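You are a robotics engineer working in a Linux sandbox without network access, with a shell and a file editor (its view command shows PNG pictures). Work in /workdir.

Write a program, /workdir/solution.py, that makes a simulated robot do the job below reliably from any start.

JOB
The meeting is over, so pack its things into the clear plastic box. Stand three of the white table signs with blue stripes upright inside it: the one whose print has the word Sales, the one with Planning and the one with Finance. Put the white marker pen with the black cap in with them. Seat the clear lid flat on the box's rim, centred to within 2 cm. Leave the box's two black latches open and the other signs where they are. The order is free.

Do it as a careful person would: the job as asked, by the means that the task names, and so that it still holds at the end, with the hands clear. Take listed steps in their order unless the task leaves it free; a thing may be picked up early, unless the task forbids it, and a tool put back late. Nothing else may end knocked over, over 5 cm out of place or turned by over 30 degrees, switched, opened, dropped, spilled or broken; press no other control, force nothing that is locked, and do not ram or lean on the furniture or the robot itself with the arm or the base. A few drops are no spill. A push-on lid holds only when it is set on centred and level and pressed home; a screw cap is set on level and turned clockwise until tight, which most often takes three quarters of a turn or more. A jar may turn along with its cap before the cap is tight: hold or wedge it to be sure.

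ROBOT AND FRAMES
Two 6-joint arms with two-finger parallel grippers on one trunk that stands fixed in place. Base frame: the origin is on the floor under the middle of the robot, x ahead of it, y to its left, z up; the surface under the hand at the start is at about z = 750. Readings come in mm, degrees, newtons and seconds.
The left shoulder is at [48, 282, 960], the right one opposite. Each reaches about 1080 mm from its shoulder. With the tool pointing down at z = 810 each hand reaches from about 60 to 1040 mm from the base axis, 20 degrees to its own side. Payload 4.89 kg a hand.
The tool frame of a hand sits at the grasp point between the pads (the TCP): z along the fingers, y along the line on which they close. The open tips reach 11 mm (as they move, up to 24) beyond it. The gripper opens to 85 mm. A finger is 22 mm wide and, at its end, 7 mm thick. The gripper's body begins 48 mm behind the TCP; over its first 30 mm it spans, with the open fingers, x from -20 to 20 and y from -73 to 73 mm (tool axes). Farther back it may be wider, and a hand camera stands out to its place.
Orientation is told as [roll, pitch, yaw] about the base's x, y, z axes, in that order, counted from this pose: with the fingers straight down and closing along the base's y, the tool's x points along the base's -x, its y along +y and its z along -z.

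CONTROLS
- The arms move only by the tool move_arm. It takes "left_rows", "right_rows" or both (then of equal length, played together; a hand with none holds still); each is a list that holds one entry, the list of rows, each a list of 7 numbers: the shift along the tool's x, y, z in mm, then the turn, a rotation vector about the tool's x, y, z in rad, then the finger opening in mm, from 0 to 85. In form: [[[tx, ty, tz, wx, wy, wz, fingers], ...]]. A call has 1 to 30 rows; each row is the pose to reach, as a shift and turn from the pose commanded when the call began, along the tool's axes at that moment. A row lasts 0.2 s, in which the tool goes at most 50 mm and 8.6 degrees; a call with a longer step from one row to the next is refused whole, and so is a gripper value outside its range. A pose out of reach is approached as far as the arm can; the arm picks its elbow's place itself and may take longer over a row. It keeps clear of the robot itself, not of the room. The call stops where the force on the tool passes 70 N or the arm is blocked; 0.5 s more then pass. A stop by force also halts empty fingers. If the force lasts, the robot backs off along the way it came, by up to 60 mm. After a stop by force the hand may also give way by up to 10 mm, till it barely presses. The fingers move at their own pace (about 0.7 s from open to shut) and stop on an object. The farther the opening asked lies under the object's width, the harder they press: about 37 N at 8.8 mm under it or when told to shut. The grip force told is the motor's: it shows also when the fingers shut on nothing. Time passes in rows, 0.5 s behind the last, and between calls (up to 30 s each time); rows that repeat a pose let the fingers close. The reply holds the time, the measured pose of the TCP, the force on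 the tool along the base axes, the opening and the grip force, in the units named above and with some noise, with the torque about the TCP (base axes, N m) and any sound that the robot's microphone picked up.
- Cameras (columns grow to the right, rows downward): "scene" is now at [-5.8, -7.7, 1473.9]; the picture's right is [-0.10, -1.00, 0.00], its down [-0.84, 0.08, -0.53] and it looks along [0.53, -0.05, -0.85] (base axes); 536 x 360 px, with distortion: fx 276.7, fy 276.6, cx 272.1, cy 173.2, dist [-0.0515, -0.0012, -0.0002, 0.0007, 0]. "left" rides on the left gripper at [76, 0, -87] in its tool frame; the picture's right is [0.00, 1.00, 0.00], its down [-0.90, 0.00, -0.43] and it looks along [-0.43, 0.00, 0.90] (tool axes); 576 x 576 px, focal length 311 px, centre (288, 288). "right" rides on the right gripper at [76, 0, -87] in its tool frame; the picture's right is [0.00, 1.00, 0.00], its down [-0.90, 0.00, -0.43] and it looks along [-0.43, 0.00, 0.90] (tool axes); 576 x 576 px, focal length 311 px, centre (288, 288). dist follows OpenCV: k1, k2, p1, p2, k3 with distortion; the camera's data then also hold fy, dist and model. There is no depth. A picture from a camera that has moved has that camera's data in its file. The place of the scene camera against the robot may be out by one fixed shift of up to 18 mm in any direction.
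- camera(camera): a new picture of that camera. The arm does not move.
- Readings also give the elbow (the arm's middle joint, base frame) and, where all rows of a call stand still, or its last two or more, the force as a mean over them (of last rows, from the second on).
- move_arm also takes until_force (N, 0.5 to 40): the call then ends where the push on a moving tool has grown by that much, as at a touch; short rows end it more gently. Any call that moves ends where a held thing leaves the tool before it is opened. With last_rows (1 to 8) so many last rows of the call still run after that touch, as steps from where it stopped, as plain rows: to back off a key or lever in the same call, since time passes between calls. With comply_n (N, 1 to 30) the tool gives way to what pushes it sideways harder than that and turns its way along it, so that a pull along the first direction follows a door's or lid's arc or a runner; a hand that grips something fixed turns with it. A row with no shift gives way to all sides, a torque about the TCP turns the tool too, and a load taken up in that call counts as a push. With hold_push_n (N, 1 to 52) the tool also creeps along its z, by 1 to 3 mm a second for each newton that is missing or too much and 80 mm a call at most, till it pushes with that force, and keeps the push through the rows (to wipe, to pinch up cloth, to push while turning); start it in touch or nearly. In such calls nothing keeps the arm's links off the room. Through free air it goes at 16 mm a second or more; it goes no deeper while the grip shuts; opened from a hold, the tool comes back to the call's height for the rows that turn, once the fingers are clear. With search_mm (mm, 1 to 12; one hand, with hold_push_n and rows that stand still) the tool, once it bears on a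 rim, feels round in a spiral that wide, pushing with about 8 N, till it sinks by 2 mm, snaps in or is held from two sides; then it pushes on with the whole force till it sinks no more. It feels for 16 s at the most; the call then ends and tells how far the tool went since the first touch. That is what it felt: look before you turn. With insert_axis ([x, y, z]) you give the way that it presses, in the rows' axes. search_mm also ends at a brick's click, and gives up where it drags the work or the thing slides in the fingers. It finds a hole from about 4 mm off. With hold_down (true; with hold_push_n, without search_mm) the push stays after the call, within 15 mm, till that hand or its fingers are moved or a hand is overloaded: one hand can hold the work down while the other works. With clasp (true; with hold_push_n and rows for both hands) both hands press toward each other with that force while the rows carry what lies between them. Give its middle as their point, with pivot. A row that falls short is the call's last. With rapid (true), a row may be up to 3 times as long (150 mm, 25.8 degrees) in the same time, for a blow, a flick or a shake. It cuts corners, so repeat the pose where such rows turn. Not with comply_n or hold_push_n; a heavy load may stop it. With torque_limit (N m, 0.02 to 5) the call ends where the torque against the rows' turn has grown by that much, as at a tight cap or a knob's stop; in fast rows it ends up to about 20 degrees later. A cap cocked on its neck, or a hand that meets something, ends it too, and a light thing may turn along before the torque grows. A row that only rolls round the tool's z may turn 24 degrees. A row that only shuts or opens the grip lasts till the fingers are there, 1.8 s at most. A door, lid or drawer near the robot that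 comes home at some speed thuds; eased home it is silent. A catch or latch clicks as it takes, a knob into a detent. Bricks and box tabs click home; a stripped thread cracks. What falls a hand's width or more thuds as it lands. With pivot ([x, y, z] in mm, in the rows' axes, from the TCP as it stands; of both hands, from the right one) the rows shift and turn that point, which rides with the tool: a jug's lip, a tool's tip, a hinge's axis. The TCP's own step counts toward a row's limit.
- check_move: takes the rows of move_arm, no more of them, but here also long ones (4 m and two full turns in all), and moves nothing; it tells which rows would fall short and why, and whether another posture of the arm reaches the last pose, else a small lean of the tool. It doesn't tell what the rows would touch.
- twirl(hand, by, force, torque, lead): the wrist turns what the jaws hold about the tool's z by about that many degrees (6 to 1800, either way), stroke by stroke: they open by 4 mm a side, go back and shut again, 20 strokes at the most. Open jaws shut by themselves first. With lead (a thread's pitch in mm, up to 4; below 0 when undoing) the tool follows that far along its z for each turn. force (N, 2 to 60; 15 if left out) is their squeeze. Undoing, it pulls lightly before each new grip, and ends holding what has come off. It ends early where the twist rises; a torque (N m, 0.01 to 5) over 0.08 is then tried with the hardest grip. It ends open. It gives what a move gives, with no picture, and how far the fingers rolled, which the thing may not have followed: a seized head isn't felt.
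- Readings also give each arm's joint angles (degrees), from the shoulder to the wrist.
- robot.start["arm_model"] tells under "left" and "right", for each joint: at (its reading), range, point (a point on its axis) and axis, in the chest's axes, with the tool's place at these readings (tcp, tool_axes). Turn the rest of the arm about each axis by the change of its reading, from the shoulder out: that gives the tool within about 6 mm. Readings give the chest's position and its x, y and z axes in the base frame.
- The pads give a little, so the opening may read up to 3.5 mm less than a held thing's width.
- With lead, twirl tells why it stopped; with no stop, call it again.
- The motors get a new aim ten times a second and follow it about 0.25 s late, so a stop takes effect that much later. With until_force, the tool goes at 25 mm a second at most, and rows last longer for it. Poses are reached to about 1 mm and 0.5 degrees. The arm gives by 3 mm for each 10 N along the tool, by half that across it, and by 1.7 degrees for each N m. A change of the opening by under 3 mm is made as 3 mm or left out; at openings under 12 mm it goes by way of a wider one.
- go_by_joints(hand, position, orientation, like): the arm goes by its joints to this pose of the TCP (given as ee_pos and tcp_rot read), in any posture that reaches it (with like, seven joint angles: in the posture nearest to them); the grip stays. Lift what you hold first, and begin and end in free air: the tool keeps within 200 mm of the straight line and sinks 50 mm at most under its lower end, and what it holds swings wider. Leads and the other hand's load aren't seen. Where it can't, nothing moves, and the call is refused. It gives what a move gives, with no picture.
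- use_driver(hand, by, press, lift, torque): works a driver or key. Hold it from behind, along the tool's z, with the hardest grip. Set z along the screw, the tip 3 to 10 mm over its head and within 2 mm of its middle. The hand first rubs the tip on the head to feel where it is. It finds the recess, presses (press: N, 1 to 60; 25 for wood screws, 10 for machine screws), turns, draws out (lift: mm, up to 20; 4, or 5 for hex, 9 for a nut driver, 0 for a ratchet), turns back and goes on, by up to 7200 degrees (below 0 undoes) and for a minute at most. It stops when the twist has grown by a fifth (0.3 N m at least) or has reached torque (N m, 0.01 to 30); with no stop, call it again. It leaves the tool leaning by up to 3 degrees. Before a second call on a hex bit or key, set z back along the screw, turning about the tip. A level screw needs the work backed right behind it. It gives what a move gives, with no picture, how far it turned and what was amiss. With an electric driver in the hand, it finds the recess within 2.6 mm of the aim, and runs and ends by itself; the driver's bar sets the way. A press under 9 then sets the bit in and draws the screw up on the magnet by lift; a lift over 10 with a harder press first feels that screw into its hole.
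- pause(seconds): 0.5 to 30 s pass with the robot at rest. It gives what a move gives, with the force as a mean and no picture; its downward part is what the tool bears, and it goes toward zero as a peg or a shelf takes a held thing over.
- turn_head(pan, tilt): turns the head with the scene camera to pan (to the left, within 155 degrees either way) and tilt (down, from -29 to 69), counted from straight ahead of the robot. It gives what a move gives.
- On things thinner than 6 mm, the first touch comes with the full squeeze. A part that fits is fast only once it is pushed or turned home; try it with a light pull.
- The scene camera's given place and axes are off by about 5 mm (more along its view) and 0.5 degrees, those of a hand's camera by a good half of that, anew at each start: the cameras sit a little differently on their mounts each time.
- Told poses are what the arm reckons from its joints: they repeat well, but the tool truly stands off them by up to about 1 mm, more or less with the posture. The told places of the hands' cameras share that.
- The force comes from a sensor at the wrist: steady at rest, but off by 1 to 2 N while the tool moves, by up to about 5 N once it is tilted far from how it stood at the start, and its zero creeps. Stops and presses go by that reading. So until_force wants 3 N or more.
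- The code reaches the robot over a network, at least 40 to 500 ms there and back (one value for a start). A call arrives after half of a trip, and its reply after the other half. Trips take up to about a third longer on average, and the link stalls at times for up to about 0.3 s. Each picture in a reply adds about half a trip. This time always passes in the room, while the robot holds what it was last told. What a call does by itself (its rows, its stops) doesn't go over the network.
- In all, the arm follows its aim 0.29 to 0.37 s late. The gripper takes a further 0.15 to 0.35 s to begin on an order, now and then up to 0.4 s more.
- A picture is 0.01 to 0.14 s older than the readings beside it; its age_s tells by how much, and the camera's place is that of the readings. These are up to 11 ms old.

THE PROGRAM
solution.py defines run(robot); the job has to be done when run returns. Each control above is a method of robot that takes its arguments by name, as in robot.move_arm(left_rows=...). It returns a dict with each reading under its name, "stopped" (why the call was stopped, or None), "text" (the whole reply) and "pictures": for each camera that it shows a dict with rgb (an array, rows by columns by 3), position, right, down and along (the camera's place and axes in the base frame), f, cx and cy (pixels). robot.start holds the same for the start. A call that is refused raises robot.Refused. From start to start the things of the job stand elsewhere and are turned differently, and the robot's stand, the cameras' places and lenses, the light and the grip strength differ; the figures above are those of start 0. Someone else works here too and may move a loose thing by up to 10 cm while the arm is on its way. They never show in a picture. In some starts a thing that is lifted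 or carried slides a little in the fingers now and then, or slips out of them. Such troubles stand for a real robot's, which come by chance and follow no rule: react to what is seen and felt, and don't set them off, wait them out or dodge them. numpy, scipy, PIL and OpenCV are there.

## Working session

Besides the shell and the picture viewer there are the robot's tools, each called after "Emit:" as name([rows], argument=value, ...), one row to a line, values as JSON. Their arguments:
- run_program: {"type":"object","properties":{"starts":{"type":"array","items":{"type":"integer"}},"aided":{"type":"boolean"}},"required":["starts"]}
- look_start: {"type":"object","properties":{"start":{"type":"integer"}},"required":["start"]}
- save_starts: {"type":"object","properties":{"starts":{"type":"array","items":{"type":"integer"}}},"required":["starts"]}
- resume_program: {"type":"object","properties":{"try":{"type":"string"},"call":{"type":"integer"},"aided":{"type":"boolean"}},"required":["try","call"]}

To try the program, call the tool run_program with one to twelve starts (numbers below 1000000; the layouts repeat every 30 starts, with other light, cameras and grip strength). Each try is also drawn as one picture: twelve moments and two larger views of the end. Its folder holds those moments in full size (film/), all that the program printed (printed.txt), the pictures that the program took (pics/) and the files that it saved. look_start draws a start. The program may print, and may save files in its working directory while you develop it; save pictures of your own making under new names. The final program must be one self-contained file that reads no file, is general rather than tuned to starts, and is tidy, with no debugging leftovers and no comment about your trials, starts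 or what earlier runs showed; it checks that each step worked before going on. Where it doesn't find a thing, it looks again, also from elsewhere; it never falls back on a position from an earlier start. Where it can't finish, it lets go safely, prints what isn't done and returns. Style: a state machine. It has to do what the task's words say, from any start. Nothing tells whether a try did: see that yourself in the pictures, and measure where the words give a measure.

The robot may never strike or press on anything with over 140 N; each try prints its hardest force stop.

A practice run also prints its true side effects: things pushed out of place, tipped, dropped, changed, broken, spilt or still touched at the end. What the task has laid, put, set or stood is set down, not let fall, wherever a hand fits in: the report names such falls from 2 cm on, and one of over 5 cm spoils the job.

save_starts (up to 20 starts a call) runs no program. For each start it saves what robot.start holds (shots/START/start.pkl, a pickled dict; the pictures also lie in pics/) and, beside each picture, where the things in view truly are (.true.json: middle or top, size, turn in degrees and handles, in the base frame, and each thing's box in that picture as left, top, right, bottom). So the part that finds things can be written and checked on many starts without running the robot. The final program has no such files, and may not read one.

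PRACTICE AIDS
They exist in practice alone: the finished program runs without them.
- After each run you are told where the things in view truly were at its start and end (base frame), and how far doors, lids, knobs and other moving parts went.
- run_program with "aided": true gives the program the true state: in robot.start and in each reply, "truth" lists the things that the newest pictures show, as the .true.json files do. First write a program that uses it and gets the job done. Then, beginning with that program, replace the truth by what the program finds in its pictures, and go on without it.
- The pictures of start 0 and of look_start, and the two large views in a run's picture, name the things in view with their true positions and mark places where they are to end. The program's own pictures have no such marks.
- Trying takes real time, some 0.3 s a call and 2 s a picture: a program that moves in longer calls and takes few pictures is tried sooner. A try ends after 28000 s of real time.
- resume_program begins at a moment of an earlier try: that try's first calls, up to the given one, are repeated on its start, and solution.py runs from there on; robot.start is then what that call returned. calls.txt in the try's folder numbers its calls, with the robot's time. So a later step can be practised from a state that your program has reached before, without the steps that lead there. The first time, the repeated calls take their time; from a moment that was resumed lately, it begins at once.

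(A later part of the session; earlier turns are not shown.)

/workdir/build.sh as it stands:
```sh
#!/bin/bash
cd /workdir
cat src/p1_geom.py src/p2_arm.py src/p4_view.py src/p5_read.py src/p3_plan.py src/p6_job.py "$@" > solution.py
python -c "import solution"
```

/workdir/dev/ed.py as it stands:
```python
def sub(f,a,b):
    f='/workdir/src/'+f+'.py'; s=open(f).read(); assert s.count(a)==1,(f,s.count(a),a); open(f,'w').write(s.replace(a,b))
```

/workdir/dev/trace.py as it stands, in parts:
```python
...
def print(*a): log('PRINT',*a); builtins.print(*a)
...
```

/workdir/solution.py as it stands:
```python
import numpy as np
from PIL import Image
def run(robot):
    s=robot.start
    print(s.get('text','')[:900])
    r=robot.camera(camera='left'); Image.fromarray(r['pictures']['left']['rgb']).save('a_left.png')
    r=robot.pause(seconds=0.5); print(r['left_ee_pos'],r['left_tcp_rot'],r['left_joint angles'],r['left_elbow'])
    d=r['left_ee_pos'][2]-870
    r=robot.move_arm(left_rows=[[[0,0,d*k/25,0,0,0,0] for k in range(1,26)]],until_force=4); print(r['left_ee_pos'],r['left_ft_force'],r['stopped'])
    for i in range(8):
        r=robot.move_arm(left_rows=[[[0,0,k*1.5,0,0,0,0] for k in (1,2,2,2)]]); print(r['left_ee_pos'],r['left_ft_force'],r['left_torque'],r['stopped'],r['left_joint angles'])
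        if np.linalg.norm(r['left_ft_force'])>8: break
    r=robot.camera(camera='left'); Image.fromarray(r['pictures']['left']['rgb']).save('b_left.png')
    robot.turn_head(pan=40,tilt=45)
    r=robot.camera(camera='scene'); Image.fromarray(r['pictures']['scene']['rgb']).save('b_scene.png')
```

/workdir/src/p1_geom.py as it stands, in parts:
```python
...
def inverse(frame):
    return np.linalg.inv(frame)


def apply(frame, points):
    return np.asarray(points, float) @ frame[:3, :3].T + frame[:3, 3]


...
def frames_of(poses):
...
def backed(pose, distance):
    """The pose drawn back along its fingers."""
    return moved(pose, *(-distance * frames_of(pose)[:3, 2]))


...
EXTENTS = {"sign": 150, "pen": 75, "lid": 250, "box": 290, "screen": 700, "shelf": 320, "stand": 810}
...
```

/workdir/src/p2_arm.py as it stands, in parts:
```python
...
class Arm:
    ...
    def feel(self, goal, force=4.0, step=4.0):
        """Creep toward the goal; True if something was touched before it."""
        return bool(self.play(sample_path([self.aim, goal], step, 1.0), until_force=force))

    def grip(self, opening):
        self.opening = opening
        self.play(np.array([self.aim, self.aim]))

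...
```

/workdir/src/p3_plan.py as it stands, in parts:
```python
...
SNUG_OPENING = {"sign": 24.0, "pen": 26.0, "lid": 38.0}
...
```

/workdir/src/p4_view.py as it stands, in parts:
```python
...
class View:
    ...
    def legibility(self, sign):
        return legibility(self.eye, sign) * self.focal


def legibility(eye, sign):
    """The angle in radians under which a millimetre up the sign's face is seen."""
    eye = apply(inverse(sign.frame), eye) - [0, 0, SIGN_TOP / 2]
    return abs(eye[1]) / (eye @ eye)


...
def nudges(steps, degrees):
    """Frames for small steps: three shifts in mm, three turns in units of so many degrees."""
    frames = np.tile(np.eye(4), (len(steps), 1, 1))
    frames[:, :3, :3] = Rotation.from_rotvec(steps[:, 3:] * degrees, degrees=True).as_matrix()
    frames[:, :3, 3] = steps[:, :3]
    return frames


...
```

Emit:
resume_program(try="040_start81", call=881, aided=true)

```text
start 81: the program ran to its end; ended at 1835 s after 11 calls; force stops 0; side effects: marker black is still touched; marker black was dropped, not set down; table sign was let fall 4 cm into its place; marker pen was let fall 8 cm into its place; picture: runs/041_start81/film.png
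truly, at the start (base frame, mm): table sign middle [806.0, -266.0, 804.0], turned 89.0 degrees; storage box top [549.0, 214.0, 754.0], turned -91.0 degrees; table sign middle [581.0, -584.0, 804.0], turned -124.0 degrees; table sign middle [334.0, 64.0, 804.0], turned 77.0 degrees; marker pen middle [508.0, 480.0, 759.0], turned -90.0 degrees; clear box lid middle [453.0, -279.0, 758.0], turned 8.0 degrees; rim of the clear storage box top [549.0, 214.0, 881.0], turned -91.0 degrees; clear storage box middle [549.0, 214.0, 822.0], turned -91.0 degrees; left latch of the clear box middle [553.0, 422.0, 860.0], turned to 158.0 degrees (shut 0.0, open 158.0); right latch of the clear box middle [545.0, 6.0, 860.0], turned to 158.0 degrees (shut 0.0, open 158.0); black marker pen cap middle [561.0, 480.0, 760.0], turned -90.0 degrees
truly, at the end (base frame, mm): table sign middle [341.0, 499.0, 804.0], turned -92.0 degrees; storage box top [558.0, 211.0, 754.0], turned -94.0 degrees; table sign middle [591.0, -581.0, 804.0], turned 0.0 degrees; table sign middle [337.0, 19.0, 804.0], turned 91.0 degrees; marker pen middle [489.0, 501.0, 809.0], turned -25.0 degrees; clear box lid middle [465.0, -322.0, 758.0], turned 9.0 degrees; rim of the clear storage box top [558.0, 211.0, 881.0], turned -94.0 degrees; black marker pen cap middle [455.0, 482.0, 773.0], turned -25.0 degrees; left latch of the clear box middle [572.0, 418.0, 860.0], turned to 157.8 degrees (shut 0.0, open 158.0); table sign middle [650.0, 650.0, 804.0], turned -76.0 degrees; clear storage box middle [558.0, 211.0, 822.0], turned -94.0 degrees
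truly, parts that move: left latch of the clear box turns from 0 (shut) to 158 (open) degrees: 158 at the start, 157.8 to 158 on the way, 157.8 at the end; right latch of the clear box turns from 0 (shut) to 158 (open) degrees: 158 at the start, 158 to 158 on the way, 158 at the end; earbud case lid turns from 0 (shut) to 100 (open) degrees: -0 at the start, -0 to -0 on the way, -0 at the end; canister flap turns from 0 (shut) to 130 (open) degrees: -0 at the start, -0 to -0 on the way, -0 at the end; right cable flap turns from 0 (shut) to 100 (open) degrees: -0 at the start, -0 to -0 on the way, -0 at the end; right pedestal top drawer slides from 0 (shut) to 360 (open) mm: 0 at the start, 0 to 0 on the way, 0 at the end
every row is in reach
[516.4, 517.1, 960.0] [0.0, 0.1, 30.0] [-28.7, 0.1, 0.0, 117.7, 117.7, 90.0, 1.3] [64.1, 414.0, 1385.0]
[517.0, 517.0, 870.6] [-1.2, -0.9, 0.0] None
[517.2, 517.2, 867.4] [-1.1, -0.9, -0.7] [0.15, -0.15, 0.02] None [-28.7, 8.7, 0.0, 124.9, 133.5, 90.0, 1.3]
[517.1, 517.4, 864.3] [-0.9, -1.2, -0.3] [0.2, -0.14, 0.01] None [-28.7, 9.1, 0.0, 125.1, 134.0, 90.0, 1.4]
[517.1, 517.4, 862.2] [-0.4, -0.9, 2.5] [0.12, -0.02, 0.01] None [-28.7, 9.4, 0.0, 125.1, 134.1, 90.0, 1.3]
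[517.5, 517.7, 860.7] [0.4, -0.8, 6.1] [-0.04, 0.24, 0.02] None [-28.7, 9.7, 0.0, 124.8, 133.8, 89.9, 1.3]
[517.4, 517.9, 858.7] [1.4, -0.5, 7.9] [-0.04, 0.12, 0.06] None [-28.8, 9.9, 0.0, 125.1, 134.4, 89.8, 1.3]
```

```bash
cd /workdir && grep -E "move_arm|PLAN|SET_DOWN|Setback|SEARCH" runs/040_start81/log.txt | grep -v "takes 3" | cut -c1-200 | sed 's/stopped in row//; s/the force on the tool changed by as muc.\? \?//' | head -75
```

```text
#58-58 t122 cpu1.4 PLAN pen ('left', [518.0, 486.0, 781.0, -19.0, -0.0, -1.0], '', 'box', '(546 102 754 h179 l0.0)', 2) ->APPROACH
      #66 move_arm [517.7, 485.9, 927.7] w 0.0 F [-0.6, -0.5, 0.4]  9 (left hand): the held thing left the tool; the comman {'heard': 'thud'}
PRINT Setback in TAKE: the pen slipped out of the fingers
#69-81 t161 cpu2.3 SEARCH pen (516 459 750 h-1 l0.0) doubt=1 lost=0 done=0 err [-0.5, -1.6, -0.5] yaw+0.3 truetilt 90 
#87-87 t171 cpu1.0 PLAN pen ('left', [474.0, 465.0, 782.0, 14.0, 15.0, 183.0], '', 'box', '(526 103 754 h179 l0.0)', 4) ->APPROACH
#102-105 t210 cpu0.3 CARRY  ->SET_DOWN
      #108 move_arm [522.1, 521.6, 783.5] w 18.8 F [0.7, 0.0, 2.1]  9 (left hand): 
#105-110 t228 cpu0.0 SET_DOWN  
#129-129 t257 cpu0.4 PLAN pen ('left', [518.0, 514.0, 775.0, 0.0, -0.0, 32.0], '', 'box', '(546 103 754 h179 l0.0)', 2) ->APPROACH
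#143-146 t288 cpu0.6 CARRY  ->SET_DOWN
      #149 move_arm [516.3, 516.0, 777.9] w 18.5 F [-0.6, -0.3, 1.4]  7 (left hand): 
#146-151 t306 cpu0.0 SET_DOWN  
#170-170 t334 cpu0.4 PLAN pen ('left', [517.0, 517.0, 775.0, 0.0, -0.0, 31.0], '', 'box', '(546 102 754 h179 l0.0)', 2) ->APPROACH
#184-187 t365 cpu0.6 CARRY  ->SET_DOWN
      #190 move_arm [517.7, 516.8, 779.5] w 18.5 F [0.0, -0.2, 2.3]  6 (left hand): 
#187-192 t382 cpu0.0 SET_DOWN  
#211-211 t411 cpu0.7 PLAN pen ('left', [499.0, 498.0, 778.0, 0.0, 30.0, 30.0], '', 'box', '(531 323 754 h179 l0.0)', 2) ->APPROACH
#226-229 t440 cpu0.5 CARRY  ->SET_DOWN
      #230 move_arm [494.1, 502.8, 919.6] w 0.0 F [1.2, 0.5, 0.2]  11 (left hand): the held thing left the tool; the comma {'heard': 'thud'}
#229-230 t443 SET_DOWN pen -> setback
PRINT Setback in SET_DOWN: the pen slipped out of the fingers
#233-245 t467 cpu2.1 SEARCH pen (490 491 750 h-149 l0.0) doubt=1 lost=0 done=0 err [-0.4, -0.7, -0.5] yaw-1.2 truetilt 90 
#259-259 t491 cpu1.0 PLAN Sales ('right', [800.0, -267.0, 850.0, -38.0, -0.0, 90.0], '', 'box', '(548 177 754 h89 l0.0)', 4) ->APPROACH
      #265 move_arm [783.3, -265.1, 867.9] w 24.5 F [0.1, -1.1, -0.3]  30 (right hand): the force on the tool changed by as mu 
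PRINT Setback in APPROACH: the fingers met something before they were round the Sales
#276-276 t522 cpu0.3 PLAN Planning ('right', [580.0, -583.0, 842.0, 0.0, -0.0, 56.0], '', 'box', '(548 177 754 h89 l0.0)', 2) ->APPROACH
      #284 move_arm [579.4, -583.2, 983.0] w 0.0 F [-0.4, 0.2, -0.8]  9 (right hand): the held thing left the tool; the comma 
PRINT Setback in TAKE: the Planning slipped out of the fingers
#287-299 t563 cpu11.9 SEARCH Planning (613 -608 774 h56 l103.0) doubt=1 lost=0 done=0 err [0.3, -1.0, -1.7] yaw-0.1 truetilt 103 
#305-305 t581 cpu2.4 PLAN Planning ('right', [621.0, -613.0, 808.0, 13.0, -0.0, 56.0], 'foot', 'DESK', '(591 -581 750 h150 l0.0)', 4) ->APPROACH
#313-317 t612 cpu0.2 CARRY  ->SET_DOWN
      #320 move_arm [605.3, -556.0, 778.4] w 4.5 F [0.9, 2.1, 0.8]  9 (right hand): 
#317-324 t635 cpu0.0 SET_DOWN  
#332-332 t649 cpu1.4 PLAN Finance ('left', [327.0, 33.0, 842.0, 0.0, -15.0, 77.0], '', 'box', '(549 247 754 h89 l0.0)', 5) ->APPROACH
#346-349 t684 cpu0.1 CARRY  ->SET_DOWN
      #352 move_arm [337.5, -12.3, 847.2] w 4.0 F [-0.4, 0.5, -1.4]  6 (left hand): 
#349-354 t701 cpu0.0 SET_DOWN  
#365-365 t719 cpu0.9 PLAN Sales ('right', [800.0, -266.0, 850.0, 38.0, 0.0, -90.0], '', 'box', '(548 177 754 h89 l0.0)', 4) ->APPROACH
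#380-383 t758 cpu0.2 CARRY  ->SET_DOWN
      #386 move_arm [687.6, -100.1, 856.3] w 4.0 F [-0.5, 1.1, 0.2]  6 (right hand): 
#383-388 t775 cpu0.0 SET_DOWN  
#399-399 t793 cpu1.9 PLAN Finance ('left', [338.0, 19.0, 842.0, 0.0, -15.0, 90.0], '', 'box', '(548 177 754 h89 l0.0)', 4) ->APPROACH
#413-416 t826 cpu0.2 CARRY  ->SET_DOWN
      #419 move_arm [341.1, 16.1, 843.7] w 4.0 F [-0.2, 0.0, 0.4]  9 (left hand): 
#416-421 t844 cpu0.0 SET_DOWN  
#433-433 t862 cpu0.5 PLAN Sales ('right', [688.0, -102.0, 842.0, 0.0, -0.0, 120.0], '', 'box', '(548 177 754 h89 l0.0)', 2) ->APPROACH
#449-452 t900 cpu0.2 CARRY  ->SET_DOWN
      #455 move_arm [689.4, -101.5, 842.7] w 4.0 F [-0.1, 0.8, 0.0]  8 (right hand): 
#452-457 t918 cpu0.0 SET_DOWN  
#473-473 t946 cpu0.3 PLAN Planning ('right', [595.0, -576.0, 842.0, 0.0, -0.0, -31.0], '', 'box', '(548 177 754 h89 l0.0)', 2) ->APPROACH
#488-492 t987 cpu0.3 CARRY  ->SET_DOWN
      #494 move_arm [592.3, -581.9, 852.8] w 4.0 F [-0.2, 1.2, -1.4]  14 (right hand): the force on the tool changed by as mu 
#492-496 t1002 cpu0.0 SET_DOWN  
#515-515 t1037 cpu1.9 PLAN Finance ('left', [342.0, -14.0, 842.0, 0.0, -0.0, 91.0], '', 'box', '(549 177 754 h89 l0.0)', 4) ->APPROACH
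#529-532 t1071 cpu0.1 CARRY  ->SET_DOWN
      #534 move_arm [335.6, -10.8, 870.2] w 4.0 F [-0.5, -0.6, -1.4]  11 (left hand): 
#532-536 t1085 cpu0.0 SET_DOWN  
#553-553 t1111 cpu0.5 PLAN Sales ('right', [689.0, -100.0, 842.0, 0.0, -0.0, 120.0], '', 'box', '(548 177 754 h89 l0.0)', 2) ->APPROACH
#567-570 t1144 cpu0.2 CARRY  ->SET_DOWN
      #572 move_arm [687.6, -97.9, 853.5] w 4.0 F [0.0, 0.7, -1.6]  14 (right hand): the force on the tool changed by as mu 
#570-574 t1159 cpu0.0 SET_DOWN  
#595-595 t1198 cpu0.3 PLAN Planning ('right', [593.0, -582.0, 842.0, 0.0, -0.0, -150.0], '', 'box', '(549 247 754 h89 l0.0)', 2) ->APPROACH
#610-614 t1243 cpu0.3 CARRY  ->SET_DOWN
      #617 move_arm [588.9, -581.1, 843.6] w 4.0 F [-0.1, 1.8, -1.0]  9 (right hand): 
#614-619 t1261 cpu0.0 SET_DOWN  
#638-638 t1294 cpu1.0 PLAN Finance ('left', [336.0, -3.0, 842.0, 0.0, -0.0, 90.0], '', 'box', '(548 177 754 h89 l0.0)', 5) ->APPROACH
#652-655 t1328 cpu0.2 CARRY  ->SET_DOWN
      #658 move_arm [340.5, -14.4, 842.5] w 4.0 F [-0.7, -0.1, 0.0]  9 (left hand): 
#655-660 t1346 cpu0.0 SET_DOWN  
#672-672 t1365 cpu0.4 PLAN Sales ('right', [690.0, -101.0, 842.0, 0.0, -0.0, 150.0], '', 'box', '(548 177 754 h89 l0.0)', 2) ->APPROACH
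      #685 move_arm [566.7, 138.5, 1025.5] w 0.0 F [-0.1, 0.8, -0.2]  14 (right hand): the held thing left the tool; the comm 
PRINT Setback in CARRY: the Sales slipped out of the fingers
#688-702 t1424 cpu14.6 SEARCH Sales (543 170 780 h-4 l100.6) doubt=1 lost=0 done=0 err [-0.1, -0.5, 1.8] yaw-0.8 truetilt 103 
#717-717 t1463 cpu6.8 PLAN Planning ('right', [592.0, -582.0, 842.0, 0.0, -0.0, -180.0], '', 'DESK', '(591 -581 750 h-180 l0.0)', 2) ->APPROACH
#725-728 t1493 cpu0.2 CARRY  ->SET_DOWN
```

```bash
cd /workdir && grep -E "move_arm|PLAN|SET_DOWN|Setback|SEARCH" runs/040_start81/log.txt | grep -v "takes 3" | cut -c1-200 | sed 's/stopped in row//; s/the force on the tool changed by as muc.\? \?//' | sed -n 76,100p; grep -c thud runs/040_start81/log.txt; grep thud runs/040_start81/log.txt | cut -c1-100; ls runs/040_start81 runs/041_start81; cat runs/041_start81/printed.txt | tail -5
```

```text
      #731 move_arm [591.9, -581.2, 842.4] w 4.0 F [-0.5, 0.7, -1.2]  9 (right hand): 
#728-733 t1511 cpu0.0 SET_DOWN  
#741-741 t1526 cpu7.0 PLAN Finance ('left', [340.0, 17.0, 842.0, 0.0, -15.0, 91.0], '', 'DESK', '(338 18 750 h90 l0.0)', 4) ->APPROACH
#749-752 t1558 cpu0.2 CARRY  ->SET_DOWN
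      #755 move_arm [337.0, 16.7, 847.7] w 4.0 F [-0.1, -0.2, -0.8]  5 (left hand): 
#752-757 t1575 cpu0.0 SET_DOWN  
#763-763 t1584 cpu1.3 PLAN Sales ('left', [574.0, 174.0, 814.0, -11.0, 0.0, -3.0], 'foot', 'DESK', '(336 498 750 h90 l0.0)', 2) ->APPROACH
#771-775 t1610 cpu0.2 CARRY  ->SET_DOWN
      #778 move_arm [366.2, 528.1, 779.0] w 4.5 F [3.9, 1.3, -0.9]  9 (left hand): 
#775-782 t1633 cpu0.0 SET_DOWN  
#788-788 t1641 cpu0.7 PLAN pen ('left', [499.0, 496.0, 778.0, 0.0, 30.0, 33.0], '', 'box', '(531 323 754 h179 l0.0)', 2) ->APPROACH
#803-806 t1671 cpu0.4 CARRY  ->SET_DOWN
      #809 move_arm [495.3, 504.3, 777.9] w 18.8 F [1.2, 0.0, 0.0]  8 (left hand): 
#806-811 t1689 cpu0.0 SET_DOWN  
#823-823 t1706 cpu0.5 PLAN pen ('left', [518.0, 516.0, 775.0, 0.0, -0.0, 31.0], '', 'box', '(550 100 754 h176 l0.0)', 2) ->APPROACH
#837-840 t1738 cpu0.5 CARRY  ->SET_DOWN
      #843 move_arm [517.4, 515.9, 774.7] w 18.8 F [-0.3, -0.9, 1.3]  9 (left hand): 
#840-845 t1756 cpu0.0 SET_DOWN  
#864-864 t1786 cpu0.5 PLAN pen ('left', [518.0, 515.0, 775.0, 0.0, -0.0, 31.0], '', 'box', '(550 99 754 h176 l0.0)', 2) ->APPROACH
#878-881 t1816 cpu0.5 CARRY  ->SET_DOWN
      #882 move_arm [517.1, 517.2, 855.1] w 18.8 F [-0.4, -0.9, -0.2]  28 (left hand): 
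#881-882 t1822 SET_DOWN pen -> setback
PRINT Setback in SET_DOWN: the pen met something above its place
      #885 move_arm [517.6, 516.2, 854.8] w 18.8 F [-0.9, -1.1, -0.2]  29 (left hand): 
      #886 move_arm [517.6, 516.2, 854.9] w 34.5 F [-1.1, -1.1, -0.3]  {'heard': 'thud'}
3
      #66 move_arm [517.7, 485.9, 927.7] w 0.0 F [-0.6, -0.5, 0.4] stopped in row 9 (left hand): the
      #230 move_arm [494.1, 502.8, 919.6] w 0.0 F [1.2, 0.5, 0.2] stopped in row 11 (left hand): the
      #886 move_arm [517.6, 516.2, 854.9] w 34.5 F [-1.1, -1.1, -0.3]  {'heard': 'thud'}
runs/040_start81:
calls.txt
film
film.png
lens.pkl
log.txt
pics
printed.txt
reds.pkl
sights.pkl
solution.py

runs/041_start81:
a_left.png
b_left.png
b_scene.png
calls.txt
film
film.png
pics
printed.txt
solution.py
[517.2, 517.2, 867.4] [-1.1, -0.9, -0.7] [0.15, -0.15, 0.02] None [-28.7, 8.7, 0.0, 124.9, 133.5, 90.0, 1.3]
[517.1, 517.4, 864.3] [-0.9, -1.2, -0.3] [0.2, -0.14, 0.01] None [-28.7, 9.1, 0.0, 125.1, 134.0, 90.0, 1.4]
[517.1, 517.4, 862.2] [-0.4, -0.9, 2.5] [0.12, -0.02, 0.01] None [-28.7, 9.4, 0.0, 125.1, 134.1, 90.0, 1.3]
[517.5, 517.7, 860.7] [0.4, -0.8, 6.1] [-0.04, 0.24, 0.02] None [-28.7, 9.7, 0.0, 124.8, 133.8, 89.9, 1.3]
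[517.4, 517.9, 858.7] [1.4, -0.5, 7.9] [-0.04, 0.12, 0.06] None [-28.8, 9.9, 0.0, 125.1, 134.4, 89.8, 1.3]
```

```bash
cd /workdir && printf 'def run(robot):\n    robot.pause(seconds=0.5)\n' > solution.py
```

```text
(no output)
```

Emit:
resume_program(try="040_start81", call=112)

```text
start 81: the program ran to its end; ended at 233 s after 1 calls; force stops 0; side effects: marker black was dropped, not set down; marker pen was let fall 8 cm into its place; picture: runs/042_start81/film.png
truly, at the start (base frame, mm): table sign middle [806.0, -266.0, 804.0], turned 89.0 degrees; storage box top [549.0, 214.0, 754.0], turned -91.0 degrees; table sign middle [581.0, -584.0, 804.0], turned -124.0 degrees; table sign middle [334.0, 64.0, 804.0], turned 77.0 degrees; marker pen middle [508.0, 480.0, 759.0], turned -90.0 degrees; clear box lid middle [453.0, -279.0, 758.0], turned 8.0 degrees; rim of the clear storage box top [549.0, 214.0, 881.0], turned -91.0 degrees; clear storage box middle [549.0, 214.0, 822.0], turned -91.0 degrees; left latch of the clear box middle [553.0, 422.0, 860.0], turned to 158.0 degrees (shut 0.0, open 158.0); right latch of the clear box middle [545.0, 6.0, 860.0], turned to 158.0 degrees (shut 0.0, open 158.0); black marker pen cap middle [561.0, 480.0, 760.0], turned -90.0 degrees
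truly, at the end (base frame, mm): table sign middle [806.0, -266.0, 804.0], turned 89.0 degrees; storage box top [549.0, 214.0, 754.0], turned -91.0 degrees; table sign middle [581.0, -584.0, 804.0], turned -124.0 degrees; table sign middle [334.0, 64.0, 804.0], turned 77.0 degrees; marker pen middle [495.0, 501.0, 760.0], turned -58.0 degrees; clear box lid middle [453.0, -279.0, 758.0], turned 8.0 degrees; rim of the clear storage box top [549.0, 214.0, 881.0], turned -91.0 degrees; clear storage box middle [549.0, 214.0, 822.0], turned -91.0 degrees; left latch of the clear box middle [553.0, 422.0, 860.0], turned to 158.0 degrees (shut 0.0, open 158.0); right latch of the clear box middle [545.0, 6.0, 860.0], turned to 158.0 degrees (shut 0.0, open 158.0)
truly, parts that move: left latch of the clear box turns from 0 (shut) to 158 (open) degrees: 158 at the start, 158 to 158 on the way, 158 at the end; right latch of the clear box turns from 0 (shut) to 158 (open) degrees: 158 at the start, 158 to 158 on the way, 158 at the end; earbud case lid turns from 0 (shut) to 100 (open) degrees: -0 at the start, -0 to -0 on the way, -0 at the end; canister flap turns from 0 (shut) to 130 (open) degrees: -0 at the start, -0 to -0 on the way, -0 at the end; right cable flap turns from 0 (shut) to 100 (open) degrees: -0 at the start, -0 to -0 on the way, -0 at the end
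```

Emit:
resume_program(try="040_start81", call=326)

```text
start 81: the program ran to its end; ended at 648 s after 1 calls; force stops 0; side effects: sign tipped; storage box was pushed out of place; sign was dropped, not set down; table sign was let fall 27 cm into its place; picture: runs/043_start81/film.png
truly, at the start (base frame, mm): table sign middle [806.0, -266.0, 804.0], turned 89.0 degrees; storage box top [549.0, 214.0, 754.0], turned -91.0 degrees; table sign middle [581.0, -584.0, 804.0], turned -124.0 degrees; table sign middle [334.0, 64.0, 804.0], turned 77.0 degrees; marker pen middle [508.0, 480.0, 759.0], turned -90.0 degrees; clear box lid middle [453.0, -279.0, 758.0], turned 8.0 degrees; rim of the clear storage box top [549.0, 214.0, 881.0], turned -91.0 degrees; clear storage box middle [549.0, 214.0, 822.0], turned -91.0 degrees; left latch of the clear box middle [553.0, 422.0, 860.0], turned to 158.0 degrees (shut 0.0, open 158.0); right latch of the clear box middle [545.0, 6.0, 860.0], turned to 158.0 degrees (shut 0.0, open 158.0); black marker pen cap middle [561.0, 480.0, 760.0], turned -90.0 degrees
truly, at the end (base frame, mm): table sign middle [806.0, -266.0, 804.0], turned 89.0 degrees; storage box top [542.0, 98.0, 754.0], turned -63.0 degrees; table sign middle [452.0, -542.0, 764.0], turned -145.0 degrees; table sign middle [334.0, 64.0, 804.0], turned 77.0 degrees; marker pen middle [576.0, 386.0, 760.0], turned 90.0 degrees; clear box lid middle [452.0, -271.0, 758.0], turned 9.0 degrees; rim of the clear storage box top [542.0, 98.0, 881.0], turned -63.0 degrees; earbud case lid middle [795.0, -512.0, 937.0], turned to -0.0 degrees (shut 0.0, open 100.0); earbud case middle [795.0, -512.0, 916.0], turned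 -70.0 degrees; power bank middle [846.0, -441.0, 917.0], turned -133.0 degrees; yellow canister lid middle [905.0, -492.0, 1020.0], turned -123.0 degrees; canister flap middle [906.0, -491.0, 1032.0], turned to -0.0 degrees (shut 0.0, open 130.0); wipes canister middle [905.0, -492.0, 963.0], turned -123.0 degrees; left latch of the clear box middle [446.0, 283.0, 860.0], turned to 158.0 degrees (shut 0.0, open 158.0); black marker pen cap middle [522.0, 385.0, 760.0], turned 90.0 degrees; table sign middle [650.0, 650.0, 804.0], turned -76.0 degrees
truly, parts that move: left latch of the clear box turns from 0 (shut) to 158 (open) degrees: 158 at the start, 158 to 158 on the way, 158 at the end; right latch of the clear box turns from 0 (shut) to 158 (open) degrees: 158 at the start, 158 to 158 on the way, 158 at the end; earbud case lid turns from 0 (shut) to 100 (open) degrees: -0 at the start, -0 to -0 on the way, -0 at the end; right cable flap turns from 0 (shut) to 100 (open) degrees: -0 at the start, -0 to -0 on the way, -0 at the end; canister flap turns from 0 (shut) to 130 (open) degrees: -0 at the start, -0 to -0 on the way, -0 at the end; right pedestal top drawer slides from 0 (shut) to 360 (open) mm: 0 at the start, 0 to 0 on the way, 0 at the end
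```

```bash
cd /workdir && ./build.sh dev/trace.py; cat /tmp/t7b.py; for f in runs/03[4-9]_start*/log.txt; do grep -m1 "PLAN pen" $f | sed "s|.*PLAN pen|$(basename $(dirname $f))|" | cut -c1-100; done | awk '{split($1,a,"start"); print a[2]%30, $0}' | sort -n | awk '!s[$1]++'; cat /tmp/slips.py
```

```text
from fake import *
import sys
for n in (map(int,sys.argv[1:]) if sys.argv[1:] else range(30)):
    j=world(n); out=[]
    for name in ['pen','Sales','Planning','Finance','lid']:
        th=j.by[name]; t0=time.time(); j.subject=th
        if name=='lid': j.packed=lambda:True
        st=j.plan(); p=j.transfer
        if p is None: out.append('%s NONE'%name); continue
        lv=pose_of(th.frame@p.grip.hold); d=p.exit[-1][:3]-lv[:3]
        held=HELD_WIDTH[th.kind],th,p.grip.hold
        room=j.planner.clearance(p.arm,sample_path([p.grasp,*p.exit],10,4),*held)
        out.append('%s%s%s r%.0f e%.0f>%.0f (%.0f,%.0f)%s m%.0f/%.0f %.1fs'%(name[:3],'' if j.into_box else ' DESK',' SNUG'*(p.opening<p.grip.opening),p.grasp[3],j.planner.inside_desk(th.middle),j.planner.inside_desk(th.middle+d),*d[:2],'L'*(len(p.exit)==5),room[0],room.min(),time.time()-t0))
        th.frame=p.goal; th.placed=True
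    print(n,' | '.join(out))
0 034_start0 ('left', [568.0, 532.0, 778.0, -8.0, -0.0, -0.0], '', 'box', '(658 155 754 h177 l0.0)', 2
1 034_start1 ('left', [495.0, 481.0, 777.0, 0.0, 15.0, 180.0], '', 'box', '(629 325 754 h169 l0.0)', 4
2 035_start32 ('left', [526.0, 487.0, 782.0, 14.0, 15.0, 182.0], '', 'box', '(592 127 754 h-179 l0.0)'
3 035_start33 ('left', [469.0, 529.0, 775.0, 0.0, -0.0, -0.0], '', 'box', '(599 138 754 h-177 l0.0)', 
4 034_start4 ('left', [468.0, 437.0, 781.0, -19.0, -0.0, -1.0], '', 'box', '(572 57 754 h-161 l0.0)', 
5 034_start5 ('left', [469.0, 479.0, 775.0, 0.0, -0.0, -1.0], '', 'box', '(522 62 754 h-179 l0.0)', 2)
6 034_start6 ('left', [518.0, 429.0, 775.0, 0.0, -0.0, -1.0], '', 'box', '(615 20 754 h174 l0.0)', 2) 
7 034_start7 ('left', [568.0, 430.0, 775.0, 0.0, -0.0, -0.0], '', 'box', '(620 12 754 h-179 l0.0)', 2)
8 035_start38 ('left', [569.0, 484.0, 778.0, -8.0, -0.0, -2.0], '', 'box', '(690 96 754 h-157 l0.0)', 
9 036_start9 ('left', [518.0, 435.0, 780.0, -14.0, -0.0, -1.0], '', 'box', '(575 265 754 h-163 l0.0)',
10 039_start70 ('left', [463.0, 454.0, 784.0, -22.0, -28.0, 8.0], '', 'DESK', '(541 493 750 h180 l0.0)'
11 037_start41 ('left', [468.0, 529.0, 775.0, 0.0, -0.0, -1.0], '', 'box', '(520 110 754 h-179 l0.0)', 
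12 036_start12 ('left', [568.0, 429.0, 775.0, 0.0, -0.0, -1.0], '', 'box', '(620 10 754 h-179 l0.0)', 2
13 037_start43 ('left', [518.0, 430.0, 775.0, 0.0, -0.0, -1.0], '', 'box', '(569 232 754 h-179 l0.0)', 
14 037_start44 ('left', [519.0, 430.0, 775.0, 0.0, -0.0, -1.0], '', 'box', '(570 11 754 h-180 l0.0)', 2
15 037_start45 ('left', [519.0, 483.0, 778.0, -8.0, -0.0, -1.0], '', 'box', '(552 74 754 h174 l0.0)', 2
16 037_start46 ('left', [519.0, 480.0, 775.0, 0.0, -0.0, -0.0], '', 'box', '(603 83 754 h174 l0.0)', 2)
17 037_start47 ('left', [519.0, 530.0, 775.0, 0.0, -0.0, -1.0], '', 'box', '(571 111 754 h-179 l0.0)', 
18 037_start48 ('left', [569.0, 430.0, 775.0, 0.0, -0.0, -1.0], '', 'box', '(621 12 754 h-179 l0.0)', 2
19 037_start49 ('left', [468.0, 429.0, 775.0, 0.0, -0.0, -0.0], '', 'box', '(472 -7 754 h177 l0.0)', 2)
20 037_start50 ('left', [518.0, 429.0, 775.0, 0.0, -0.0, -1.0], '', 'box', '(443 85 754 h92 l0.0)', 2) 
21 037_start51 ('left', [519.0, 487.0, 781.0, -19.0, -0.0, -1.0], '', 'box', '(547 103 754 h179 l0.0)',
22 037_start52 ('left', [518.0, 480.0, 775.0, 0.0, -0.0, -2.0], '', 'box', '(636 12 754 h171 l0.0)', 2)
23 038_start53 ('left', [551.0, 530.0, 775.0, 0.0, -0.0, -1.0], '', 'box', '(708 152 754 h176 l0.0)', 2
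24 038_start54 ('left', [569.0, 530.0, 775.0, 0.0, -0.0, -2.0], '', 'box', '(621 112 754 h-180 l0.0)', 
25 038_start55 ('left', [519.0, 430.0, 775.0, 0.0, -0.0, -1.0], '', 'box', '(571 11 754 h-179 l0.0)', 2
26 038_start56 ('left', [468.0, 530.0, 775.0, 0.0, -0.0, -1.0], '', 'box', '(556 333 754 h168 l0.0)', 2
27 038_start57 ('left', [518.0, 529.0, 775.0, 0.0, -0.0, -1.0], '', 'box', '(672 357 754 h168 l0.0)', 2
28 038_start58 ('left', [469.0, 435.0, 778.0, 8.0, 0.0, 179.0], '', 'box', '(564 275 754 h179 l0.0)', 2
29 035_start29 ('left', [568.0, 479.0, 775.0, 0.0, -0.0, -1.0], '', 'box', '(620 60 754 h-179 l0.0)', 2
import re,glob,numpy as np,os
for f in sorted(glob.glob('runs/0*_start*/log.txt')):
    L=open(f).read().split('\n')
    if any('DEV' in l or 'DROP' in l or 'release' in l for l in L): tag='dev'
    else: tag=''
    scr=None
    for i,l in enumerate(L):
        m=re.search(r'screen\((-?\d+) (-?\d+)',l)
        if m: scr=tuple(map(int,m.groups()))
        if 'held thing left' in l:
            p=(re.findall(r'\[(.*?)\]',l) or [''])[0]
            st=next((x for x in L[i+1:i+4] if 'setback' in x),'')
            nx=next((x for x in L[i+1:i+12] if 'SEARCH' in x),'')
            m=re.search(r'SEARCH (\S+) (\(.*?\)).*lost=(\d)',nx)
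            print(f.split('/')[1],tag,scr,p,st.split()[2:4],m and m.groups()[1:])
```

```bash
cd /workdir && grep -n "def backed" -A4 src/p1_geom.py && cat > /tmp/e3.py <<'EOF'
from ed import sub
sub('p6_job', '''        """Shut the fingers, check the grip and lift."""
        plan, thing, arm = self.transfer, self.subject, self.arm
''', '''        """Shut the fingers, check the grip and lift. The pen is taken as deep as what it lies on allows."""
        plan, thing, arm = self.transfer, self.subject, self.arm
        if thing is self.pen:
            arm.grip(SNUG_OPENING["pen"])
            arm.feel(backed(arm.aim, -9), step=1.2)
''')
sub('p6_job', '''            peek = max(poses, key=lambda pose: min(0.0016, legibility(apply(frames_of(pose), arm.mount[:3, 3]), thing)))
''', '''            eyes = [apply(frames_of(pose), arm.mount[:3, 3]) for pose in poses]
            peek = poses[int(np.argmax([min(0.0016, legibility(eye, thing)) for eye in eyes]))]
''')
EOF
./py /tmp/e3.py; grep -n "nudges(steps, 60" -B8 -A6 src/p4_view.py; ./build.sh dev/trace.py
```

```text
113:def backed(pose, distance):
114-    """The pose drawn back along its fingers."""
115-    return moved(pose, *(-distance * frames_of(pose)[:3, 2]))
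116-
117-
416-            agreement(sum(view.match(pattern, inverse(view.frame) @ part, 0.6 * scatter * view.scale(middle))
417-                          for view in views)) for part in np.array_split(frames, 1 + len(frames) // 3000)])
418-        frames = frames[np.argsort(-scores)[:20 * keep]]
419-        cells = np.round(np.c_[frames[:, :3, 3], EXTENTS[kind] * frames[:, :3, 0],
420-                               HEIGHTS[kind] * frames[:, :3, 2]] / 30)
421-        frames = frames[np.sort(np.unique(cells, axis=0, return_index=True)[1])[:keep]]
422-        if scatter:
423-            steps = np.r_[np.zeros((1, 6)), random.normal(0, scatter, (12000 // keep, 6))]
424:            frames = (frames[:, None] @ (centre @ nudges(steps, 60 / EXTENTS[kind]) @ inverse(centre))).reshape(-1, 4, 4)
425-    things = [Thing(kind, frame) for frame in frames]
426-    for thing in things:
427-        fit(sightings(views, [thing]), [thing], (1.5, 0.5), FREE)
428-    return things
429-
430-
```

```bash
cd /workdir && cat > /tmp/e4.py <<'EOF'
from ed import sub
sub('p4_view', '''            frames = (frames[:, None] @ (centre @ nudges(steps, 60 / EXTENTS[kind]) @ inverse(centre))).reshape(-1, 4, 4)
''', '''            changes = centre @ nudges(steps, 60 / EXTENTS[kind]) @ inverse(centre)
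            frames = (frames[:, None] @ changes).reshape(-1, 4, 4)
''')
EOF
./py /tmp/e4.py; ./build.sh && awk 'length>120' solution.py; ./build.sh dev/trace.py
```

```text
(no output)
```

Emit:
run_program(starts=[81,70], aided=true)

```text
start 81: the program ran to its end; ended at 517 s after 249 calls; force stops 0; side effects: none; picture: runs/044_start81/film.png
truly, at the start (base frame, mm): table sign middle [806.0, -266.0, 804.0], turned 89.0 degrees; storage box top [549.0, 214.0, 754.0], turned -91.0 degrees; table sign middle [581.0, -584.0, 804.0], turned -124.0 degrees; table sign middle [334.0, 64.0, 804.0], turned 77.0 degrees; marker pen middle [508.0, 480.0, 759.0], turned -90.0 degrees; clear box lid middle [453.0, -279.0, 758.0], turned 8.0 degrees; rim of the clear storage box top [549.0, 214.0, 881.0], turned -91.0 degrees; clear storage box middle [549.0, 214.0, 822.0], turned -91.0 degrees; left latch of the clear box middle [553.0, 422.0, 860.0], turned to 158.0 degrees (shut 0.0, open 158.0); right latch of the clear box middle [545.0, 6.0, 860.0], turned to 158.0 degrees (shut 0.0, open 158.0); black marker pen cap middle [561.0, 480.0, 760.0], turned -90.0 degrees
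truly, at the end (base frame, mm): table sign middle [543.0, 248.0, 808.0], turned 89.0 degrees; storage box top [542.0, 214.0, 754.0], turned -91.0 degrees; table sign middle [479.0, 250.0, 808.0], turned -91.0 degrees; table sign middle [607.0, 247.0, 808.0], turned 89.0 degrees; marker pen middle [531.0, 104.0, 764.0], turned -91.0 degrees; clear box lid middle [544.0, 214.0, 889.0], turned 89.0 degrees; rim of the clear storage box top [542.0, 214.0, 881.0], turned -91.0 degrees; left latch of the clear box middle [547.0, 422.0, 860.0], turned to 158.0 degrees (shut 0.0, open 158.0); table sign middle [650.0, 650.0, 804.0], turned -76.0 degrees
truly, parts that move: left latch of the clear box turns from 0 (shut) to 158 (open) degrees: 158 at the start, 158 to 158 on the way, 158 at the end; right latch of the clear box turns from 0 (shut) to 158 (open) degrees: 158 at the start, 158 to 158 on the way, 158 at the end; earbud case lid turns from 0 (shut) to 100 (open) degrees: -0 at the start, -0 to -0 on the way, -0 at the end; canister flap turns from 0 (shut) to 130 (open) degrees: -0 at the start, -0 to -0 on the way, -0 at the end; right cable flap turns from 0 (shut) to 100 (open) degrees: -0 at the start, -0 to -0 on the way, -0 at the end; right pedestal top drawer slides from 0 (shut) to 360 (open) mm: 0 at the start, 0 to 0 on the way, 0 at the end
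Setback in TAKE: the lid slipped out of the fingers
All is packed and the lid is seated.

start 70: the program ran to its end; ended at 469 s after 243 calls; force stops 0; side effects: none; picture: runs/044_start70/film.png
truly, at the start (base frame, mm): table sign middle [784.0, 6.0, 804.0], turned 99.0 degrees; storage box top [569.0, 221.0, 754.0], turned -89.0 degrees; table sign middle [519.0, -482.0, 804.0], turned 66.0 degrees; table sign middle [289.0, 141.0, 804.0], turned -87.0 degrees; marker pen middle [508.0, 530.0, 759.0], turned -90.0 degrees; clear box lid middle [429.0, -179.0, 758.0], turned 8.0 degrees; rim of the clear storage box top [569.0, 221.0, 881.0], turned -89.0 degrees; left latch of the clear box middle [567.0, 430.0, 860.0], turned to 158.0 degrees (shut 0.0, open 158.0); clear storage box middle [569.0, 221.0, 822.0], turned -89.0 degrees; black marker pen cap middle [561.0, 530.0, 760.0], turned -90.0 degrees; right latch of the clear box middle [571.0, 13.0, 860.0], turned to 158.0 degrees (shut 0.0, open 158.0); table sign middle [650.0, 700.0, 804.0], turned -76.0 degrees
truly, at the end (base frame, mm): table sign middle [564.0, 257.0, 808.0], turned 90.0 degrees; storage box top [563.0, 221.0, 754.0], turned -90.0 degrees; table sign middle [500.0, 257.0, 808.0], turned 90.0 degrees; table sign middle [628.0, 256.0, 808.0], turned -90.0 degrees; marker pen middle [554.0, 104.0, 764.0], turned 90.0 degrees; clear box lid middle [565.0, 221.0, 889.0], turned -90.0 degrees; rim of the clear storage box top [563.0, 221.0, 881.0], turned -90.0 degrees; left latch of the clear box middle [563.0, 429.0, 860.0], turned to 158.0 degrees (shut 0.0, open 158.0)
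truly, parts that move: left latch of the clear box turns from 0 (shut) to 158 (open) degrees: 158 at the start, 158 to 158 on the way, 158 at the end; right latch of the clear box turns from 0 (shut) to 158 (open) degrees: 158 at the start, 158 to 158 on the way, 158 at the end; earbud case lid turns from 0 (shut) to 100 (open) degrees: -0 at the start, -0 to -0 on the way, -0 at the end; canister flap turns from 0 (shut) to 130 (open) degrees: -0 at the start, -0 to -0 on the way, -0 at the end; right cable flap turns from 0 (shut) to 100 (open) degrees: -0 at the start, -0 to -0 on the way, -0 at the end; right pedestal top drawer slides from 0 (shut) to 360 (open) mm: 0 at the start, 0 to 0 on the way, 0 at the end; drawer key turns from 0 (shut) to 90 (open) degrees: 90 at the start, 90 to 90 on the way, 90 at the end
Setback in TAKE: the Planning slipped out of the fingers
All is packed and the lid is seated.
```

```bash
cd /workdir && cat > /tmp/dr.py <<'EOF'
import glob,sys,numpy as np
for f in sorted(glob.glob('runs/%s_start*/drift.txt'%sys.argv[1])):
    A=np.array([[float(x) for x in l.split()[2:]] for l in open(f)])
    e=np.linalg.norm(A[:,2:5],axis=1); r=np.linalg.norm(A[:,5:8],axis=1)
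    print(f.split('/')[1],len(A),'pos med %.1f p90 %.1f max %.1f'%(np.median(e),np.percentile(e,90),e.max()),'rot med %.2f p90 %.2f max %.2f'%(np.median(r),np.percentile(r,90),r.max()),'mean',A[:,2:].mean(0).round(2))
EOF
python /tmp/dr.py 044; sort -k5 -g runs/044_start81/drift.txt | awk '{e=sqrt($5*$5+$6*$6+$7*$7); if(e>2.5) print}' | sort -n | head -20; grep -h -A12 "PLAN pen" runs/044_start*/log.txt | cut -c1-170
```

```text
044_start70 93 pos med 0.7 p90 1.2 max 4.2 rot med 0.23 p90 0.37 max 0.65 mean [ 0.09 -0.    0.03 -0.    0.    0.02]
044_start81 95 pos med 0.7 p90 1.3 max 3.5 rot med 0.23 p90 0.37 max 0.52 mean [-0.05  0.01 -0.04  0.02 -0.01  0.  ]
108 right 0 828 -2.7 0.0 -2.3 0.3 0.3 0.0
139 right 0 822 -2.4 0.6 0.9 -0.1 -0.2 0.0
#58-58 t115 cpu0.3 PLAN pen ('left', [518.0, 530.0, 775.0, 0.0, -0.0, -1.0], '', 'box', '(570 112 754 h-180 l0.0)', 2) ->APPROACH
    sight #61 pen ok str 0.84 share 1.00 moved 1.2  
#58-64 t125 cpu0.3 APPROACH  ->TAKE
      #66 move_arm [518.4, 530.1, 773.5] w 25.8 F [0.3, 0.3, 0.4] stopped in row 4 (left hand): the force on the tool changed by as much 
#64-68 t133 cpu0.0 TAKE  ->CARRY
    sight #72 box ok str 0.41 share 0.40 moved 1.5  
#68-72 t138 cpu0.4 CARRY  ->SET_DOWN
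      #75 move_arm [569.8, 116.8, 780.9] w 18.2 F [-0.1, 0.2, 1.3] stopped in row 8 (left hand): the force on the tool changed by as much 
#72-77 t155 cpu0.0 SET_DOWN  
    sight #80 box ok str 0.85 share 1.00 moved 0.5  
#77-80 t158 cpu0.8 INSPECT box (569 221 750 h90 l0.0) doubt=0 lost=0 done=0 err [-0.3, -0.7, -2.0] yaw-0.5 truetilt 0 
    sight #83 pen ok str 0.79 share 1.00 moved 8.1  (570 105 754 h-1 l0.0)
#80-83 t162 cpu0.8 INSPECT pen (570 105 754 h-1 l0.0) doubt=0 lost=0 done=1 err [1.1, 0.0, -0.5] yaw-1.7 truetilt 90 
--
#58-58 t118 cpu1.0 PLAN pen ('left', [518.0, 486.0, 781.0, -19.0, -0.0, -1.0], '', 'box', '(546 102 754 h179 l0.0)', 2) ->APPROACH
    sight #61 pen ok str 0.80 share 1.00 moved 2.5  
#58-64 t131 cpu0.3 APPROACH  ->TAKE
      #66 move_arm [517.5, 484.9, 778.6] w 25.5 F [-0.3, -0.6, 1.0] stopped in row 5 (left hand): the force on the tool changed by as much 
#64-68 t140 cpu0.0 TAKE  ->CARRY
    sight #72 box ok str 0.45 share 0.41 moved 1.8  
#68-72 t145 cpu0.4 CARRY  ->SET_DOWN
      #75 move_arm [546.8, 109.5, 782.7] w 18.8 F [-0.2, 0.0, 1.9] stopped in row 11 (left hand): the force on the tool changed by as muc 
#72-77 t164 cpu0.0 SET_DOWN  
    sight #80 box ok str 0.90 share 1.00 moved 0.4  
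#77-80 t167 cpu0.7 INSPECT box (548 212 750 h89 l0.0) doubt=0 lost=0 done=0 err [-0.8, -1.6, -2.0] yaw-0.2 truetilt 0 
    sight #83 pen ok str 0.77 share 1.00 moved 1.2  
#80-83 t171 cpu0.8 INSPECT pen (547 102 754 h-1 l0.0) doubt=0 lost=0 done=1 err [0.9, -1.5, 0.5] yaw+0.3 truetilt 90 
```

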